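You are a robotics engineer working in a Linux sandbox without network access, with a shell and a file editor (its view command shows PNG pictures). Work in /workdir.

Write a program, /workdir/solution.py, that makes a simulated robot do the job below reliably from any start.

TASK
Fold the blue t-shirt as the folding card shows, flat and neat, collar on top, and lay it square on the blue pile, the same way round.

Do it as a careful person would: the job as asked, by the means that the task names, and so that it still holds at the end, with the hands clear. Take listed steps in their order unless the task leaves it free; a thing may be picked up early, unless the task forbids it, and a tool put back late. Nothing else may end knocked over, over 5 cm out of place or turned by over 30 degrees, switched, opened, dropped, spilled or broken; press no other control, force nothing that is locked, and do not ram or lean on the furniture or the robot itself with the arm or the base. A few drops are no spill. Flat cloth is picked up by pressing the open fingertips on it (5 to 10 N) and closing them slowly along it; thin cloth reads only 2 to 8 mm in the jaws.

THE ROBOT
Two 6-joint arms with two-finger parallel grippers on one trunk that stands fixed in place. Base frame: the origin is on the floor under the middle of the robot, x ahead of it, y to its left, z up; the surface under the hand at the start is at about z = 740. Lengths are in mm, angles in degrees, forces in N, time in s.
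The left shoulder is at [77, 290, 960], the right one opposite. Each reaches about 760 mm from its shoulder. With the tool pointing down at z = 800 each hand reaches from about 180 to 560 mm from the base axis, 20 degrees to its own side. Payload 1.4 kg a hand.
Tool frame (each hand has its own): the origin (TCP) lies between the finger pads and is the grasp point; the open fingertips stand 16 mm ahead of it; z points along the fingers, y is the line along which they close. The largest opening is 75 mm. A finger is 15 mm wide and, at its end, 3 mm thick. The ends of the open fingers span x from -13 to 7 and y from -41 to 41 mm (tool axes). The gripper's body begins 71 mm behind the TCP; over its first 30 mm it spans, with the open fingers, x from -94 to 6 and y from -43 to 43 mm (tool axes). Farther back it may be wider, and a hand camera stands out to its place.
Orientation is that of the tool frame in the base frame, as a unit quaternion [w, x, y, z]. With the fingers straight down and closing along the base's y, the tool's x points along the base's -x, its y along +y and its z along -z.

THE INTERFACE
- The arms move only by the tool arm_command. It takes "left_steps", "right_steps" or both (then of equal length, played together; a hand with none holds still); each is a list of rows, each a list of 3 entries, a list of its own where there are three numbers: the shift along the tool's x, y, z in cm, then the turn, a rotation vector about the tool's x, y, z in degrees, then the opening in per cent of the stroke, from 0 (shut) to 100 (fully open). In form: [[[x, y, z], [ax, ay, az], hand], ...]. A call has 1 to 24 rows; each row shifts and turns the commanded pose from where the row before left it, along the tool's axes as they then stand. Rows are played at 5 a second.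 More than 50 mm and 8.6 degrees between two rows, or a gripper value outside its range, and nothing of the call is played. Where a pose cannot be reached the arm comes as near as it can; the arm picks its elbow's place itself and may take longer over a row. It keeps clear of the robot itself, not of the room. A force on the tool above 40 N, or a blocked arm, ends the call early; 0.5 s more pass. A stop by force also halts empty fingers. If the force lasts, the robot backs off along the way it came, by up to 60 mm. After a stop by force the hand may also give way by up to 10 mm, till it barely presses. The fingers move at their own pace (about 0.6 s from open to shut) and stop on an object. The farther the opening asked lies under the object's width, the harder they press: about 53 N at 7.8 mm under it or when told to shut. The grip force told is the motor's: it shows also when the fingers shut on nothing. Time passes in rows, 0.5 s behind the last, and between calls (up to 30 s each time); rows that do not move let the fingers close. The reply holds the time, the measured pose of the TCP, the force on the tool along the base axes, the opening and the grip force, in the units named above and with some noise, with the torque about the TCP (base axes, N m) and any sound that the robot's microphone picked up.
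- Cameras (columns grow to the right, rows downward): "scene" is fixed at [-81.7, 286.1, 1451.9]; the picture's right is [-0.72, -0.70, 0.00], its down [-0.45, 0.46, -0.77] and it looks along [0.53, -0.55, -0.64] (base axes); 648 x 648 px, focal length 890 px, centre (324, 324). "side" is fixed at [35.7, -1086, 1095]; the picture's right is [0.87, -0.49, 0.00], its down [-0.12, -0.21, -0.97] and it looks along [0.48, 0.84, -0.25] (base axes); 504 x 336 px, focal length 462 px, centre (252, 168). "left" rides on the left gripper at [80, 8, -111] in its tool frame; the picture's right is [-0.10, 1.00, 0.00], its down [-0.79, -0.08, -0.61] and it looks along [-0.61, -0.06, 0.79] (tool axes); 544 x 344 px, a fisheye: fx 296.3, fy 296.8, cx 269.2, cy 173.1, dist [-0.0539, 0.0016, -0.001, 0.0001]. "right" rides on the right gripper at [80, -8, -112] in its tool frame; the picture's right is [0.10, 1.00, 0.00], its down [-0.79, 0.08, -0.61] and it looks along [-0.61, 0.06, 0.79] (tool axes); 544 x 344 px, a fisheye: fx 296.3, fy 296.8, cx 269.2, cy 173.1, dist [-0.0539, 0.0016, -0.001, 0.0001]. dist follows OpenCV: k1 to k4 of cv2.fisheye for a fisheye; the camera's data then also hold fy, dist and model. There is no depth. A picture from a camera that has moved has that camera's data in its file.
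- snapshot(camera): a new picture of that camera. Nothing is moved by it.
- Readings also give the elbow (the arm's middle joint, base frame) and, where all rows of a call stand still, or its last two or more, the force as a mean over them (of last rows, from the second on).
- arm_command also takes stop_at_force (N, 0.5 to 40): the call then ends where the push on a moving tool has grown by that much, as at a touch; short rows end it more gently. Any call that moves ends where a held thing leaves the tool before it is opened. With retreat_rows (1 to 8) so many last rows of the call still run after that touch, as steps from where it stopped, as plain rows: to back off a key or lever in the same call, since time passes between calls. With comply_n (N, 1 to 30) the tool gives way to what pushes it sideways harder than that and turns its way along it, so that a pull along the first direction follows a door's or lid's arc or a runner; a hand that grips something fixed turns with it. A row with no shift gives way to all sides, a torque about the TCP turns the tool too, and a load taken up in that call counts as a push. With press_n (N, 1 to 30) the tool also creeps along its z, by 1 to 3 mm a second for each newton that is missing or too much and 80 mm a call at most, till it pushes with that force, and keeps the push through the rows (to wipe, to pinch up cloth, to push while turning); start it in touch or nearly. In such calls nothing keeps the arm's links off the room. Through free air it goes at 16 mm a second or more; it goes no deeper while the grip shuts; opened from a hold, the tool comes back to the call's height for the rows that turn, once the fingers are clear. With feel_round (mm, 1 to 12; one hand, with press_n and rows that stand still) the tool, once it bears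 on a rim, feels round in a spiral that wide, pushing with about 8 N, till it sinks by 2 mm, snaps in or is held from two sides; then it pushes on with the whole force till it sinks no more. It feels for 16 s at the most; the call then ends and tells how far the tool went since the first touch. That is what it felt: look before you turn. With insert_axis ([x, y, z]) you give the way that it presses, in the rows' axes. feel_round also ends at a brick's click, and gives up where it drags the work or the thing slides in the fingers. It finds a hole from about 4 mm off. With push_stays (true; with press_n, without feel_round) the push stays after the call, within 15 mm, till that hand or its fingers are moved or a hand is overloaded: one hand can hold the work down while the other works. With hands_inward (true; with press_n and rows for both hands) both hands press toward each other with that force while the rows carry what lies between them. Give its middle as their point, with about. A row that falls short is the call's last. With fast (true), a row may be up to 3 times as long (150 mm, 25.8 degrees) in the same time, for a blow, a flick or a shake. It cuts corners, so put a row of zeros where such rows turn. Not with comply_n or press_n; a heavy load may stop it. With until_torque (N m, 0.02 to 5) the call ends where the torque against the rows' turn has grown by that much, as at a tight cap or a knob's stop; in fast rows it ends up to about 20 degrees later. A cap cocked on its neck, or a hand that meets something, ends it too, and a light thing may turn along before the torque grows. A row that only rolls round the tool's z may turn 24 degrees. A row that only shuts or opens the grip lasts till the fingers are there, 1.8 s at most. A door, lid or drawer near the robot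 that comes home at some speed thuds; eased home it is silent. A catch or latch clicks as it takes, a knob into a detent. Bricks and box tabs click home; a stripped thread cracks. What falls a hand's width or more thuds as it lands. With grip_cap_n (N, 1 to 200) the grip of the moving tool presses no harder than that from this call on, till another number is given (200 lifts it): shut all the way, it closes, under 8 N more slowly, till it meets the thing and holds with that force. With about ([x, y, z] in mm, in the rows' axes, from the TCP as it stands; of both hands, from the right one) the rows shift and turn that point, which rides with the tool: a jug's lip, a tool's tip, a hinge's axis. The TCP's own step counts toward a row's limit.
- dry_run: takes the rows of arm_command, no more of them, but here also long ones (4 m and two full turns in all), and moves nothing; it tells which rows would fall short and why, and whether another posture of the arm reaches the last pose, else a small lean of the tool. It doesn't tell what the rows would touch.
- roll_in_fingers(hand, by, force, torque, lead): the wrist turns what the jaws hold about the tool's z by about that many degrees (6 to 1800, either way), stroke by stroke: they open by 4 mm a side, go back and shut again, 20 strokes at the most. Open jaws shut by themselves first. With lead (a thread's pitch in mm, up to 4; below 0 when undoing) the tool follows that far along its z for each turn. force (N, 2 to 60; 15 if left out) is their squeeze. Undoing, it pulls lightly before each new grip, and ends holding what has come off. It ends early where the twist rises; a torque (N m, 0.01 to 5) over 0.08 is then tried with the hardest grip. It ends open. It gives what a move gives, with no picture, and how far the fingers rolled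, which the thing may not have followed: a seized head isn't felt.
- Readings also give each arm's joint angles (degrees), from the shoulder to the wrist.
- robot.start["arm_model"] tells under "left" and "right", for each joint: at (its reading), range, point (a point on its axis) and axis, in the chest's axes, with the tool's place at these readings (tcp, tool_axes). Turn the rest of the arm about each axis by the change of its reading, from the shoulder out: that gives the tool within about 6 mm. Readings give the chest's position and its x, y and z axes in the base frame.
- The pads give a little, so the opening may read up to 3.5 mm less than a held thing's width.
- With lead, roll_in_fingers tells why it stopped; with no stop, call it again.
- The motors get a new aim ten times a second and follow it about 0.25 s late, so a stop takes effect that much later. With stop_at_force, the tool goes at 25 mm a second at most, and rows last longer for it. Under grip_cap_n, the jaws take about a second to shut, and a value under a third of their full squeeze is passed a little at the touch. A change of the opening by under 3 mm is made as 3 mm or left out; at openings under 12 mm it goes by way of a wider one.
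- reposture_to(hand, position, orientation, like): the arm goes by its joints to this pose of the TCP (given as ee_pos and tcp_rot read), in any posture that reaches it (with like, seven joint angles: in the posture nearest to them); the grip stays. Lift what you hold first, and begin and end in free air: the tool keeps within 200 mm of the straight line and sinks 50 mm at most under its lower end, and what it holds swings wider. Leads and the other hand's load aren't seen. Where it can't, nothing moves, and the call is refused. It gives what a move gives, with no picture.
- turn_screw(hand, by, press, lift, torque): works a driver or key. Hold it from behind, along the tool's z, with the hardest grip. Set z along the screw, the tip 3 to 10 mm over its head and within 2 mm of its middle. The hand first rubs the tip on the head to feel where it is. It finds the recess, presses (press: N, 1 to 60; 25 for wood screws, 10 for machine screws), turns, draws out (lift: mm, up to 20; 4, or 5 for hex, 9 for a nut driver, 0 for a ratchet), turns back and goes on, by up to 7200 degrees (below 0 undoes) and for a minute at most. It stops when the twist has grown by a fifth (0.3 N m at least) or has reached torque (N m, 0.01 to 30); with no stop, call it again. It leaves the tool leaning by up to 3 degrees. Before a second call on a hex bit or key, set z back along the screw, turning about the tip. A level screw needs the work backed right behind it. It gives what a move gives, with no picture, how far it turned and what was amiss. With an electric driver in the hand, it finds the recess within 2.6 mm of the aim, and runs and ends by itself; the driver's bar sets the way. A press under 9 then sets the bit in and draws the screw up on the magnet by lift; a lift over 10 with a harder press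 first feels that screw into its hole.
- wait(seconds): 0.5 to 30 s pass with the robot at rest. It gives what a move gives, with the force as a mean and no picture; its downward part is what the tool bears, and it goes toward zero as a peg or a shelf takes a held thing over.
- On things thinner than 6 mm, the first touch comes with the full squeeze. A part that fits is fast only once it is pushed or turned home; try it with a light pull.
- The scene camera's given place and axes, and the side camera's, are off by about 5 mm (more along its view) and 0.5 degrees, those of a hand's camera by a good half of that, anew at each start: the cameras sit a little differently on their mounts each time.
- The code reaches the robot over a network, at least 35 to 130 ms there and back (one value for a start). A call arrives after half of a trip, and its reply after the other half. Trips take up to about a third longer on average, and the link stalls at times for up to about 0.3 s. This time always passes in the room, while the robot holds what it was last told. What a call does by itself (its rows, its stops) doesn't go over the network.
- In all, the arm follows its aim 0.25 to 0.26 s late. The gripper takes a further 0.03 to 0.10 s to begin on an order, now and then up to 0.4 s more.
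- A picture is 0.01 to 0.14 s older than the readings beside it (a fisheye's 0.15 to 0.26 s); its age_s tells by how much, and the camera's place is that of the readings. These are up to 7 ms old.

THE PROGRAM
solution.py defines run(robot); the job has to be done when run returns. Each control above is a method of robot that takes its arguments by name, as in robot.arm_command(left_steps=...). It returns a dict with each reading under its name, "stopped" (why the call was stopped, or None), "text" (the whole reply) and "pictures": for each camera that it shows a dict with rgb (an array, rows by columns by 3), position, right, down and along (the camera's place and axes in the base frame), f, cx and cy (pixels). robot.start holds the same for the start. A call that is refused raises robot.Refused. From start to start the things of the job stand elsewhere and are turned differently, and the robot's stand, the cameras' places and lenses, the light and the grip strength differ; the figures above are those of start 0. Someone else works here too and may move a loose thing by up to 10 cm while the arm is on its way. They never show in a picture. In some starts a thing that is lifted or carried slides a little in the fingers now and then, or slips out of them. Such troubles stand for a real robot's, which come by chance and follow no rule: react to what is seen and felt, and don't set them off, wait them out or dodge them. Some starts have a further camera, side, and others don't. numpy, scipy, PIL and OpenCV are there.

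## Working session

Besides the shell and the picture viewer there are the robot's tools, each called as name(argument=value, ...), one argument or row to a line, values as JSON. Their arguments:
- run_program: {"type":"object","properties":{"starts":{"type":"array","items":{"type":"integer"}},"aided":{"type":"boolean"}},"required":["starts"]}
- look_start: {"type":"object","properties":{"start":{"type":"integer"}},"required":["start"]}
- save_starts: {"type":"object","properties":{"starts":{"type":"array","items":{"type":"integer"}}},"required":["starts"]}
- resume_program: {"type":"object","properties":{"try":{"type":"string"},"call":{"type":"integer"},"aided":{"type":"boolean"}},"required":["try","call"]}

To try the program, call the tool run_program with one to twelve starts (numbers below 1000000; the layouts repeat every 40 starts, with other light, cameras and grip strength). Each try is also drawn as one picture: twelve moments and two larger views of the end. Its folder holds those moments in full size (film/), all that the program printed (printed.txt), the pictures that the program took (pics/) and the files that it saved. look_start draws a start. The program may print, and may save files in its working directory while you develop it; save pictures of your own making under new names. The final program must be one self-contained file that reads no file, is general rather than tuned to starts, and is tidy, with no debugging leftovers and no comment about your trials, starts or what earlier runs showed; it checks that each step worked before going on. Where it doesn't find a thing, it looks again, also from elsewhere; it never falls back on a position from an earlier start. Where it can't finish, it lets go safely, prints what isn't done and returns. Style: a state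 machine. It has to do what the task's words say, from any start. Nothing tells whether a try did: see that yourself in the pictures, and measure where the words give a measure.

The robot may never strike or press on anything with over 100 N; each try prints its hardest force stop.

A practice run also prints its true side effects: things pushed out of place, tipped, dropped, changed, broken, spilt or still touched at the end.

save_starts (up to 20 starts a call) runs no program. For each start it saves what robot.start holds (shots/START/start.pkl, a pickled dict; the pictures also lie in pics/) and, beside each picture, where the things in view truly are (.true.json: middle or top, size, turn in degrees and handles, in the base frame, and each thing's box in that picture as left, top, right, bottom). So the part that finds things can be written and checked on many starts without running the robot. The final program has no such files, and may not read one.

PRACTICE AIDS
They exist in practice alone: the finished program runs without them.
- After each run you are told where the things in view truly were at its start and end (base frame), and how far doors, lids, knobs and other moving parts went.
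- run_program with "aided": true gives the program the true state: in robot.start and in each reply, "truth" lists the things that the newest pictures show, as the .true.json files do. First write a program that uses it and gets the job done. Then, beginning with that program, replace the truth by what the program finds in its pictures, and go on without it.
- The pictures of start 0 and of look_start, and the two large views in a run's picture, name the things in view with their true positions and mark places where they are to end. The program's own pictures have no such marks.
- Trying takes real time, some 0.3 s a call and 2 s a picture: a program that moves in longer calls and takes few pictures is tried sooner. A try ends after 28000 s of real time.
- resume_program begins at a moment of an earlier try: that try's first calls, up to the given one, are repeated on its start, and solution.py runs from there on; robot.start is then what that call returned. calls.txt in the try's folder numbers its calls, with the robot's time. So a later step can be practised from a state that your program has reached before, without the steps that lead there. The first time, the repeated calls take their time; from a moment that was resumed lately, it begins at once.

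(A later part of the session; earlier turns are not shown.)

```bash
cd /workdir; wc -l prog/*.py; cat tools/mk.sh; cat var/v19.py; cat prog/a_base.py prog/b_arms.py
```

```text
  116 prog/a_base.py
  217 prog/b_arms.py
  240 prog/c_eyes.py
  504 prog/d_job.py
   87 prog/z_dev.py
 1164 total
#!/bin/bash
# mk.sh [variant file]: dev build;  mk.sh final: the plain program
cd /workdir; if [ "$1" = final ]; then cat prog/[a-d]_*.py > solution.py; else cat prog/[a-d]_*.py prog/z_dev.py $1 > solution.py; fi; python3 -m py_compile solution.py
PLAN={0:(1,0),3:(1,1),7:(1,2),17:(2,0),23:(2,1),24:(2,2),25:(0,0),28:(0,1),29:(1,3),34:(2,3),38:(0,2),4:(0,3)}
def variant():
    global HEM_OPENING,HEM_DEPTH,HEM_HEIGHT,TWO_LAYERS,CREASE,HEM_RELEASE
    a,c=PLAN[START]; log('VARIANT',a,c)
    if a==1: HEM_OPENING,HEM_DEPTH,HEM_HEIGHT=36,24.,26; TWO_LAYERS=Stuff(10,6,10.,1.,2.0); HEM_RELEASE=FLAP_RELEASE
    if a==2: HEM_OPENING,HEM_DEPTH,HEM_HEIGHT=44,31.,26; TWO_LAYERS=Stuff(10,6,10.,1.,2.0); HEM_RELEASE=((4,0,10),(10,0,22),(17,0,34),(26,6,34),(32,25,34),(32,70,34))
    if c==1: LAY.update(follow=1.,opening=40,depth=26,release=((2,0,0,12),(6,0,0,24),(12,2,2,36),(20,6,14,36),(24,10,80,36)),near=-88)
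    if c==2: LAY.update(arc=.9,far=125,dip=0,taut=6)
    if c==3: LAY.update(arc=.2,far=135,dip=20,taut=6,follow=1.,count=18)
"""Fold the t-shirt as the card shows and lay it, print up, on the pile.

The job is a state machine (class Job).  Each state looks at the cloth, does
one step and names the state that checks it.  Lengths are in mm, angles in
degrees and forces in N.
"""
import re
from collections import Counter, namedtuple

import cv2
import numpy as np
from scipy.optimize import least_squares
from scipy.spatial.transform import Rotation

TABLE = 739.0
UP = np.array([0.0, 0.0, 1.0])
HANDS = ("left", "right")
SIDE = {"left": 1, "right": -1}
HAND_ON = {1: "left", -1: "right"}
OTHER = {"left": "right", "right": "left"}


class GiveUp(Exception):
    """The job can't be carried on; the message says why."""


# --------------------------------------------------------------------------
# Geometry
# --------------------------------------------------------------------------

def dot(a, b):
    return (a * b).sum(-1)


def norm(vector):
    return np.linalg.norm(vector, axis=-1)


def unit(vector):
    return vector / np.maximum(norm(vector), 1e-9)[..., None]


def turn(vector):
    """Rotation matrix of a rotation vector."""
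    return Rotation.from_rotvec(vector, degrees=True).as_matrix()


def turn_between(first, second):
    """Rotation vector from one set of axes to another, in the first."""
    return Rotation.from_matrix(first.T @ second).as_rotvec(degrees=True)


def toward(angle):
    return np.array([np.cos(np.radians(angle)), np.sin(np.radians(angle)), 0.0])


def heading(vector):
    return np.degrees(np.arctan2(vector[1], vector[0]))


def wrap(angle):
    return (angle + 180) % 360 - 180


def ease(share):
    return (1 - np.cos(np.pi * share)) / 2


def shares(count):
    """Equal steps from just above 0 to 1."""
    return np.arange(1, count + 1) / count


def mix(first, second, share):
    return np.asarray(first, float) * (1 - share) + np.asarray(second, float) * share


def signed_distance(polygon, points):
    """Distance of 2D points from a polygon, below zero inside it."""
    edge = np.roll(polygon, -1, 0) - polygon
    offset = points[:, None] - polygon
    along = np.clip(dot(offset, edge) / np.maximum(dot(edge, edge), 1e-9), 0, 1)
    distance = norm(offset - along[..., None] * edge).min(1)
    spans = (offset[..., 1] < 0) != (offset[..., 1] < edge[:, 1])
    slope = edge[:, 0] / np.where(edge[:, 1] == 0, 1e-9, edge[:, 1])
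    crossings = (spans & (offset[..., 0] < offset[..., 1] * slope)).sum(1)
    return np.where(crossings % 2, -distance, distance)


class Frame:
    """A garment's place on a level top: u runs to its collar, v to the left."""

    def __init__(self, origin, angle, level=TABLE):
        self.origin = np.array([origin[0], origin[1], level], float)
        self.angle = float(angle)
        self.u, self.v = toward(angle), toward(angle + 90)

    def __call__(self, u, v, height=0.0):
        return self.origin + u * self.u + v * self.v + height * UP

    def moved(self, u, v, angle=0.0):
        return Frame(self(u, v), self.angle + angle, self.origin[2])

    def towards(self, other, share):
        return Frame(mix(self.origin, other.origin, share),
                     mix(self.angle, other.angle, share), self.origin[2])

    def place(self, outline):
        """Base x, y of points given as u, v."""
        return self.origin[:2] + outline @ np.array([self.u[:2], self.v[:2]])

    def local(self, points):
        """u, v of points given in the base frame."""
        return (points[..., :2] - self.origin[:2]) @ np.array([self.u[:2], self.v[:2]]).T


# --------------------------------------------------------------------------
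# The arms: reach, clearance and motion
# --------------------------------------------------------------------------

SHOULDER = {"left": np.array([60.0, 300.0, 960.0]), "right": np.array([60.0, -300.0, 960.0])}
UPPER_ARM, FOREARM, WRIST, TOOL_LENGTH, TOOL_OFFSET = 264.0, 252.3, 74.0, 166.3, 44.0
FOREARM_BEND = 13.76
FINGERTIP = np.array([0.0, 0.0, 16.0])
FINGERS_DOWN = np.diag([-1.0, 1.0, -1.0])
STIFFNESS = np.array([80, 80, 80, 10, 10, 10]) * 1000.0    # N mm per radian
FRICTION_LAG = np.radians([0.2, 1.0, 0.55, 0.85, 0.6, 1.3])
OPEN, EMPTY = 75.0, 0.9                                    # jaw openings

# Balls that cover a hand (x, y, z in tool axes, radius), and the arm before it.
HAND_BALLS = np.array(
    [[80, 0, -111, 24], [45, 0, -120, 12], [-44, 0, -120, 33], [-44, 0, -155, 33], [-30, 0, -55, 16]]
    + [[x, y, -86, 20] for x in (-78, -44, -10) for y in (-28, 28)], float)
RADII = np.r_[[58] * 9, 48, 42, 42, HAND_BALLS[:, 3]]
TRUNK_MIDDLE, TRUNK_HALF = np.array([30.0, 0.0, 835.0]), np.array([130.0, 470.0, 58.0])
ANGLE_GRID = np.stack(np.meshgrid(*[np.arange(-3.0, 4.0)] * 3), -1).reshape(-1, 3)

# A point of a hand's path: fingertips, (yaw, tilt, lean), opening, force that the fingertips exert.
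NO_FORCE = np.zeros(3)
Way = namedtuple("Way", "tip angles gap force", defaults=(NO_FORCE,))


def tool_axes(angles):
    """Tool axes for rows of (yaw, tilt, lean); all zero is fingers straight down."""
    yaw, tilt, lean = np.atleast_2d(angles).T
    return Rotation.from_euler("ZXY", np.c_[yaw, lean, -tilt], degrees=True).as_matrix() @ FINGERS_DOWN


class Posture:
    """An arm's joints and links for each of several hand angles at one fingertip place."""

    def __init__(self, hand, tip, angles, skew):
        true_axes = tool_axes(angles)
        self.tcp, self.axes = tip - true_axes @ FINGERTIP, true_axes @ skew.T
        x, z = self.axes[..., 0], self.axes[..., 2]
        wrist = self.tcp - TOOL_LENGTH * z - TOOL_OFFSET * x
        out = unit((wrist - SHOULDER[hand]) * [1, 1, 0])
        across = np.cross(UP, out)
        link = unit(z - dot(z, across)[:, None] * across)
        link_x = np.cross(across, link)
        knuckle, shoulder = wrist - WRIST * link, SHOULDER[hand] + 20 * out
        span = knuckle - shoulder
        self.stretch = norm(span)
        bend = np.arccos(np.clip((self.stretch ** 2 - UPPER_ARM ** 2 - FOREARM ** 2)
                                 / (2 * UPPER_ARM * FOREARM), -1, 1))
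        rise = (np.arctan2(dot(span, out), span[:, 2])
                - np.arctan2(FOREARM * np.sin(bend), UPPER_ARM + FOREARM * np.cos(bend)))
        pitch = np.arctan2(dot(link, out), link[:, 2]) % (2 * np.pi)
        self.joints = np.degrees(np.stack([
            np.arctan2(out[:, 1], out[:, 0]), rise, bend, pitch - rise - bend - np.radians(FOREARM_BEND),
            np.arcsin(np.clip(dot(z, across), -1, 1)),
            np.arctan2(dot(x, np.cross(z, link_x)), dot(x, link_x))], 1))
        elbow = shoulder + UPPER_ARM * (np.sin(rise)[:, None] * out + np.cos(rise)[:, None] * UP)
        self.hinges = [(UP, SHOULDER[hand]), (across[0], shoulder[0]), (across[0], elbow[0]),
                       (across[0], knuckle[0]), (np.cross(link[0], across[0]), wrist[0]), (z[0], wrist[0])]
        crook = mix(elbow, knuckle, 0.25) + 45 * np.cross(unit(knuckle - elbow), across)
        arm = ([mix(shoulder, elbow, s) for s in (0.3, 0.5, 0.7, 0.85, 1)]
               + [mix(crook, knuckle, s) for s in (0, 0.25, 0.5, 0.75, 1)] + [wrist, wrist - 60 * link_x])
        gripper = self.tcp[:, None] + np.einsum("nij,mj->nmi", true_axes, HAND_BALLS[:, :3])
        self.balls = np.concatenate([np.stack(arm, 1), gripper], 1)

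    def trouble(self, other=None):
        """By how much each posture oversteps the reach or comes too near to something."""
        limits = 3 * (abs(self.joints[:, 3:]) - [83, 75, 108]).max(1)
        low, radii = self.balls[:, 5:], RADII[5:]
        outside = abs(low - TRUNK_MIDDLE) - TRUNK_HALF
        gaps = [low[..., 2] - TABLE - radii - 6,
                norm(np.maximum(outside, 0)) + np.minimum(outside.max(-1), 0) - radii - 16]
        if other is not None:
            gaps.append((norm(self.balls[:, :, None] - other) - RADII[:, None] - RADII).min(-1) - 24)
        return np.max([self.stretch - 499, 170 - self.stretch, limits] + [-g.min(1) for g in gaps], 0)

    def jacobian(self):
        return np.array([np.r_[np.cross(axis, self.tcp[0] - point), axis] for axis, point in self.hinges]).T


class Arms:
    """Plays fingertip paths, allowing for the joints' give and for the hands' skew."""

    PARKED = {"left": np.array([300.0, 330.0, 910.0]), "right": np.array([290.0, -310.0, 910.0])}

    def __init__(self, robot):
        self.robot = robot
        self.reading = robot.start
        self.skew = {hand: np.eye(3) for hand in HANDS}       # true tool axes in those read
        self.drift = {hand: np.zeros(6) for hand in HANDS}    # which way each joint last went
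        self.trim = {hand: np.zeros(3) for hand in HANDS}     # what the aim is found to miss by
        self.aim = {hand: self.read(hand) for hand in HANDS}
        self.way = {hand: self.felt(hand) for hand in HANDS}

    def read(self, hand):
        w, x, y, z = self.reading[hand + "_tcp_rot"]
        return np.array(self.reading[hand + "_ee_pos"], float), Rotation.from_quat([x, y, z, w]).as_matrix()

    def gap(self, hand):
        return self.reading[hand + "_finger_gap"]

    def force(self, hand):
        return np.array(self.reading[hand + "_ft_force"], float)

    def felt(self, hand):
        """Where a hand is, by its readings."""
        tcp, axes = self.read(hand)
        axes = axes @ self.skew[hand]
        yaw, lean, tilt = Rotation.from_matrix(axes @ FINGERS_DOWN).as_euler("ZXY", degrees=True)
        return Way(tcp + axes @ FINGERTIP, np.array([yaw, -tilt, lean]), self.gap(hand))

    def posture(self, hand, tip, angles):
        return Posture(hand, tip, angles, self.skew[hand])

    def reachable(self, hand, tip, wanted, weights=(1, 1, 1), near=None, other=None):
        """The hand angles nearest to those wanted that the arm can take, and the trouble left."""
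        wanted = np.array(wanted, float)
        if near is None or abs(wanted - near).max() < 15:
            trouble = self.posture(hand, tip, wanted).trouble(other)[0]
            if trouble <= 0:
                return wanted, trouble
        best = wanted if near is None else near
        for step in (25, 10, 4, 1.5) if near is None else (4, 4, 1.5):
            angles = best + ANGLE_GRID * step
            troubles = self.posture(hand, tip, angles).trouble(other)
            choice = (norm((angles - wanted) * weights) + 6 * np.maximum(troubles, 0)).argmin()
            best, trouble = angles[choice], troubles[choice]
        return best, trouble

    def settle(self, hands, axes=(1, 1, 1)):
        """Take what the hands miss their places by out of the moves that follow."""
        for hand in hands:
            self.trim[hand] = self.trim[hand] + np.clip(self.way[hand].tip - self.felt(hand).tip, -12, 12) * axes

    def travel(self, goals, weights=(1, 1, 1)):
        """Go straight to the goals (hand: Way), through free air."""
        paths = {}
        for hand, goal in goals.items():
            self.trim[hand] = np.zeros(3)
            goal = goal._replace(angles=self.reachable(hand, goal.tip, goal.angles, weights)[0])
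            if norm(goal.tip - self.way[hand].tip) > 2 or abs(goal.angles - self.way[hand].angles).max() > 3 \
                    or abs(goal.gap - self.way[hand].gap) > 2:
                paths[hand] = [goal]
        return self.move(paths) if paths else True

    def parked(self, hand):
        return Way(self.PARKED[hand], (0, 0, 0), OPEN)

    def move(self, paths, weights=(1, 1, 1)):
        """Follow paths (hand: list of Way, equally long).  False if that was cut short."""
        hands = sorted(paths, key=SIDE.get)
        aims, starts = [], [self.way[hand] for hand in hands]
        for ends in zip(*(paths[hand] for hand in hands)):
            length = max(max(norm(end.tip - start.tip) / 43, norm(np.subtract(end.angles, start.angles)) / 7.5)
                         for start, end in zip(starts, ends))
            for share in shares(int(length) + 1):
                aim = {}
                for hand, start, end in zip(hands, starts, ends):
                    way = Way(*(mix(a, b, share) for a, b in zip(start, end)))
                    aim[hand] = self.plan(hand, way, weights, mind_other=hand == hands[-1])
                aims.append(aim)
            starts = ends
        return self.play(aims)

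    def plan(self, hand, way, weights, mind_other):
        """The pose to command for the next point of a path."""
        last, other = self.way[hand], self.way[OTHER[hand]]
        balls = self.posture(OTHER[hand], other.tip, other.angles).balls[0] if mind_other else None
        angles = self.reachable(hand, way.tip, way.angles, weights, last.angles, balls)[0]
        posture = self.posture(hand, way.tip, angles)
        moved = posture.joints[0] - self.posture(hand, last.tip, last.angles).joints[0]
        self.drift[hand] = np.clip(self.drift[hand] + moved / 0.7, -1, 1)
        jacobian = posture.jacobian()
        lead = jacobian @ (self.drift[hand] * FRICTION_LAG + way.force @ jacobian[:3] / STIFFNESS)
        self.way[hand] = way._replace(angles=angles)
        return (posture.tcp[0] + lead[:3] + self.trim[hand],
                turn(np.degrees(lead[3:])) @ posture.axes[0], float(way.gap))

    def rows(self, aims):
        """Rows of arm_command that lead through the aims, and the aim that each belongs to."""
        rows, poses, at = [], [], dict(self.aim)
        for index, aim in enumerate(aims):
            steps = {hand: (goal[0] - at[hand][0], turn_between(at[hand][1], goal[1])) for hand, goal in aim.items()}
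            count = int(np.ceil(max(max(norm(shift) / 49, norm(spin) / 8.5, 1) for shift, spin in steps.values())))
            for _ in range(count):
                row = {}
                for hand, (shift, spin) in steps.items():
                    tcp, axes = at[hand]
                    row[hand] = [(axes.T @ shift / count / 10).tolist(), (spin / count).tolist(),
                                 float(np.clip(100 * aim[hand][2] / OPEN, 0, 100))]
                    at[hand] = tcp + shift / count, axes @ turn(spin / count)
                rows.append(row)
                poses.append((index, dict(at)))
        return rows, poses

    def play(self, aims):
        while aims:
            rows, poses = self.rows(aims)
            count = int(np.ceil(len(rows) / np.ceil(len(rows) / 24)))
            self.reading = self.robot.arm_command(
                **{hand + "_steps": [row[hand] for row in rows[:count]] for hand in aims[0]})
            stop = self.reading["stopped"]
            short = dict(re.findall(r"(left|right) hand out of reach[^\n]*?row (\d+)", self.reading["text"]))
            cut = [int(row) for row in list(short.values()) + re.findall(r"in row (\d+)", stop or "")]
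            played = min(cut + [count])
            index, self.aim = poses[played - 1]
            for hand in aims[0] if stop else short:
                self.aim[hand] = self.read(hand)
            holding = all(self.gap(hand) > EMPTY for hand in aims[0])
            if stop and not ("left the tool" in stop and holding):
                self.way.update({hand: self.felt(hand)._replace(gap=aims[index][hand][2]) for hand in aims[0]})
                return False
            unfinished = not cut and played < len(poses) and poses[played][0] == index
            aims = aims[index if unfinished else index + 1:]
        return True
```

```bash
cd /workdir; cat prog/c_eyes.py
```

```text
# --------------------------------------------------------------------------
# Seeing: outlines of blue cloth against the wooden top
# --------------------------------------------------------------------------

# Half of the spread shirt: u from the hem, v from its middle.
HALF_SHIRT = np.array([(0, 166.5), (265, 167), (251, 206), (254, 211), (341, 256), (348, 253), (378, 208),
                       (402, 167), (418, 125), (428, 96), (437, 70), (451, 54), (440, 32), (435, 0)], float)
SHIRT_LENGTH = 451.0
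FOLDED_SIZE = np.array([218.0, 172.0, 183.0])    # length, width at the fold, width at the shoulders
PILE_HEIGHT = 63.0
# Corners of a hull round one finger, in tool axes, y counted from its pad.
FINGER_HULL = np.array([(10, -2, 19), (10, 6, 19), (-16, -2, 19), (-16, 6, 19),
                        (0, -2, -45), (-95, -2, -45), (-15, 27, -45), (-50, 50, -40)], float)

MAP_STEP = 4.0
MAP_CELLS = np.stack(np.meshgrid(np.arange(100, 960, MAP_STEP), np.arange(-760, 760, MAP_STEP), indexing="ij"), -1)


def shirt_outline(folded=(), left=(92, 92), right=(92, 92)):
    """The shirt with the named sides folded in, to these half widths at hem and shoulder."""
    halves = []
    for side, (hem, shoulder) in ((1, left), (-1, right)):
        half = np.vstack([(0, hem), (428, shoulder), HALF_SHIRT[-3:]]) if side in folded else HALF_SHIRT
        halves.append(half * [1, side])
    return np.vstack([halves[0], halves[1][-2::-1]])


def shirt_solid(frame, folded=(), left=(92, 92), right=(92, 92)):
    """Level sections through the shirt; a folded side is a round loop."""
    sections = [(frame.place(shirt_outline(folded, np.subtract(left, 3), np.subtract(right, 3))), TABLE + height)
                for height in (1, 5)]
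    for side in folded:
        hem, shoulder = left if side > 0 else right
        for inset, height in ((0, 10), (4, 18)):
            flap = np.array([(2, 40), (2, hem - inset), (420, shoulder - inset), (420, 40)]) * [1, side]
            sections.append((frame.place(flap), TABLE + height))
    return sections


def folded_outline(size=FOLDED_SIZE, inset=0.0):
    """A folded shirt about its middle."""
    end, fold, shoulder = np.asarray(size) / 2 - inset
    half = np.array([(-end, fold - 20), (8 - end, fold - 4), (22 - end, fold), (end - 24, shoulder),
                     (end - 16, shoulder - 3), (end, 51), (end - 9, 27), (end - 11, 0)])
    return np.vstack([half, half[-2::-1] * [1, -1]])


def bundle_solid(frame, size):
    return [(frame.place(folded_outline(size, inset)), TABLE + height) for inset, height in ((2, 4), (0, 13), (7, 25))]


def pile_solid(frame):
    return [(frame.place(folded_outline(FOLDED_SIZE, 1)), TABLE + height) for height in (7, PILE_HEIGHT - 6)]


class View:
    """A picture: where its camera stands, and which of its pixels are cloth or wood."""

    def __init__(self, camera, picture, pivot, pivot_axes, fingers=()):
        self.camera, self.lens, self.pivot, self.pivot_axes = camera, picture, pivot, pivot_axes
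        self.origin = np.array(picture["position"], float)
        self.axes = np.array([picture["right"], picture["down"], picture["along"]], float)
        image = cv2.GaussianBlur(picture["rgb"].astype(np.float32), (0, 0), 0.8) + 4
        red, green, blue = cv2.split(image)
        hue = np.log(blue / red)
        self.cloth = ((hue > 0.2) & (blue > 22)).astype(np.uint8)
        self.wood = ((hue < -0.55) & (red > 1.08 * green)).astype(np.uint8)
        for finger in fingers:
            hull = cv2.convexHull(np.round(self.pixels(pivot + finger @ pivot_axes.T)).astype(np.int32))
            for mask in (self.cloth, self.wood):
                cv2.fillConvexPoly(mask, hull, 0)
        self.rim = self.directions(self.rim_pixels(blue - red))

    def rim_pixels(self, blueness):
        """Where cloth borders on wood, to a fraction of a pixel."""
        def level(mask):
            core = cv2.erode(mask, np.ones((3, 3))).astype(np.float32)
            return cv2.blur(blueness * core, (11, 11)) / (cv2.blur(core, (11, 11)) + 1e-6)

        border = (cv2.dilate(self.cloth, np.ones((7, 7))) & cv2.dilate(self.wood, np.ones((7, 7)))) > 0
        excess = blueness - (level(self.cloth) + level(self.wood)) / 2
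        here, found = excess[:-1, :-1], []
        for there, step in ((excess[1:, :-1], (0, 1)), (excess[:-1, 1:], (1, 0))):
            row, column = np.nonzero((here * there < 0) & border[:-1, :-1] & (abs(here - there) > 3))
            found.append(np.c_[column, row] + np.outer(here[row, column] / (here - there)[row, column], step))
        return np.vstack(found)

    def intrinsics(self):
        lens = self.lens
        return np.array([lens["f"], lens.get("fy", lens["f"])]), np.array([lens["cx"], lens["cy"]])

    def distortion(self, angle):
        return 1 + np.polyval(np.r_[self.lens["dist"][::-1], 0], angle ** 2)

    def directions(self, pixels):
        """Lines of sight through pixels, in the camera's axes."""
        focal, centre = self.intrinsics()
        flat = (pixels - centre) / focal
        if self.lens.get("model") != "fisheye":
            return unit(np.c_[flat, np.ones(len(flat))])
        angle = radius = norm(flat)
        for _ in range(6):
            angle = radius / self.distortion(angle)
        return np.c_[unit(flat) * np.sin(angle)[:, None], np.cos(angle)]

    def pixels(self, points):
        local = (points - self.origin) @ self.axes.T
        angle = np.minimum(np.arctan2(norm(local[..., :2]), local[..., 2]), 1.4)
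        radius = angle * self.distortion(angle) if self.lens.get("model") == "fisheye" else np.tan(angle)
        focal, centre = self.intrinsics()
        return (centre + focal * unit(local[..., :2]) * radius[..., None]).astype(np.float32)

    def sample(self, mask, cells, level):
        """A mask's values at the places x, y on a level; zero outside the picture."""
        pixels = self.pixels(np.dstack([cells, np.full(cells.shape[:2], level)]))
        return cv2.remap(mask, pixels[..., 0], pixels[..., 1], cv2.INTER_NEAREST) > 0

    def corrected(self, error):
        """Origin and axes after a turn about the pivot (error[:3]) and a shift (error[3:]), in its axes."""
        spin = turn(self.pivot_axes @ error[:3])
        return self.pivot + spin @ (self.origin - self.pivot) + self.pivot_axes @ error[3:], self.axes @ spin.T

    def correct(self, error):
        self.origin, self.axes = self.corrected(error)

    def on_level(self, directions, level, error=np.zeros(6)):
        """Where lines of sight meet a level."""
        origin, axes = self.corrected(error)
        rays = directions @ axes
        return origin[:2] + rays[:, :2] * ((level - origin[2]) / np.minimum(rays[:, 2], -1e-3))[:, None]


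class TopMap:
    """What the views show on a level, seen from above.  Wood in any one view is bare table."""

    def __init__(self, views, level=TABLE + 3):
        self.wood = np.any([view.sample(view.wood, MAP_CELLS, level) for view in views], 0)
        self.cloth = np.any([view.sample(view.cloth, MAP_CELLS, level) for view in views], 0) & ~self.wood

    @staticmethod
    def covered(polygon, margin=0.0):
        """The cells under a polygon and within a margin of it."""
        mask = np.zeros(MAP_CELLS.shape[:2], np.uint8)
        cv2.fillPoly(mask, [np.round((polygon - MAP_CELLS[0, 0])[:, ::-1] / MAP_STEP).astype(np.int32)], 1)
        return cv2.distanceTransform(1 - mask, cv2.DIST_L2, 5) * MAP_STEP <= margin

    def search(self, outline, angles, allowed):
        """The frame in which an outline best covers cloth with wood around it, and how well (up to 1)."""
        evidence = self.cloth.astype(np.float32) - self.wood
        size = int((norm(outline).max() + 45) / MAP_STEP)
        cells = np.stack(np.meshgrid(*[np.arange(-size, size + 1) * MAP_STEP] * 2, indexing="ij"), -1)
        best = None, -np.inf
        for angle in angles:
            mask = np.zeros(cells.shape[:2], np.uint8)
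            corners = Frame((0, 0), angle).place(outline)[:, ::-1] / MAP_STEP + size
            cv2.fillPoly(mask, [np.round(corners).astype(np.int32)], 1)
            ring = (cv2.distanceTransform(1 - mask, cv2.DIST_L2, 5) * MAP_STEP <= 40) & (mask == 0)
            kernel = (mask / mask.sum() - ring / ring.sum()).astype(np.float32) / 2
            score = np.where(allowed, cv2.filter2D(evidence, -1, kernel, borderType=cv2.BORDER_CONSTANT), -1)
            cell = np.unravel_index(score.argmax(), score.shape)
            if score[cell] > best[1]:
                best = Frame(MAP_CELLS[cell], angle), score[cell]
        return best


STEADY_VIEW = {"hand": (0.7, 0.7, 0.7, 2.5, 2.5, 2), "fixed": (0.15, 0.15, 0.15, 1.5, 1.5, 1.5)}
UNKNOWN_VIEW = {"hand": (2.5, 2.5, 5, 3, 3, 2), "fixed": (0.4, 0.4, 0.4, 4, 4, 4)}


def fit_solid(views, model, spread, view_spread=STEADY_VIEW, gates=(32, 18, 10), trust=1.3):
    """Fit a solid to the rims in the views.

    model(x) gives the solid's sections as (polygon, level); x starts at zero and is expected within
    spread.  Each camera may be off by view_spread; trust (per mm) weighs a view's misses against that.
    Gives x and the cameras' errors.
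    """
    cameras = sorted({view.camera for view in views})
    scale = np.concatenate([spread] + [view_spread["hand" if name in HANDS else "fixed"] for name in cameras])

    def errors(x):
        return dict(zip(cameras, x[len(spread):].reshape(-1, 6)))

    def misses(x, rims):
        sections, error = model(x[:len(spread)]), errors(x)
        return [np.min([signed_distance(polygon, view.on_level(rim, level, error[view.camera]))
                        for polygon, level in sections], 0) for view, rim in zip(views, rims)]

    x = np.zeros(len(scale))
    near = [view.rim[abs(miss) < 2 * gates[0]] for view, miss in zip(views, misses(x, [v.rim for v in views]))]
    near = [rim[::len(rim) // 160 + 1] for rim in near]
    for gate in gates:
        rims = [rim[abs(miss) < gate] for rim, miss in zip(near, misses(x, near))]

        def residuals(x):
            return np.concatenate([3 * trust * soften(miss / 3) / np.sqrt(max(len(miss), 60))
                                   for miss in misses(x, rims)] + [x / scale])

        x = least_squares(residuals, x, x_scale=scale, max_nfev=12).x
    return x[:len(spread)], errors(x)


def soften(residual):
    """Residuals whose squares grow only linearly far out, so that stray points count less."""
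    return residual / (1 + residual ** 2) ** 0.25


class Eyes:
    """Takes pictures and keeps what is known of the cameras' errors."""

    def __init__(self, robot, arms):
        self.robot, self.arms = robot, arms
        self.error = {camera: np.zeros(6) for camera in HANDS + ("scene",)}

    def view(self, camera):
        picture = self.robot.snapshot(camera=camera)["pictures"][camera]
        if camera in HANDS:
            finger = FINGER_HULL + (0, self.arms.gap(camera) / 2, 0)
            view = View(camera, picture, *self.arms.read(camera), (finger, finger * [1, -1, 1]))
        else:
            view = View(camera, picture, np.array(picture["position"], float), np.eye(3))
        view.correct(self.error[camera])
        return view

    def learn(self, views, errors):
        """Keep the errors found; the turn of a hand's camera is the skew of the whole hand."""
        for view in views:
            view.correct(errors[view.camera])
        for camera, error in errors.items():
            self.error[camera] = self.error[camera] + error
            if camera in HANDS:
                self.arms.skew[camera] = turn(self.error[camera][:3])

    def overview(self, near_edge, middle, height=200.0):
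        """Pictures from both hands, held over the near edge of something, and of the scene."""
        x, y = np.clip(near_edge + 20, 240, 470), np.clip(middle, -120, 120)
        self.arms.travel({hand: Way(np.array([x, y + 135 * SIDE[hand], TABLE + height]), (0, 0, 0), OPEN)
                          for hand in HANDS})
        return [self.view(camera) for camera in self.error]
```

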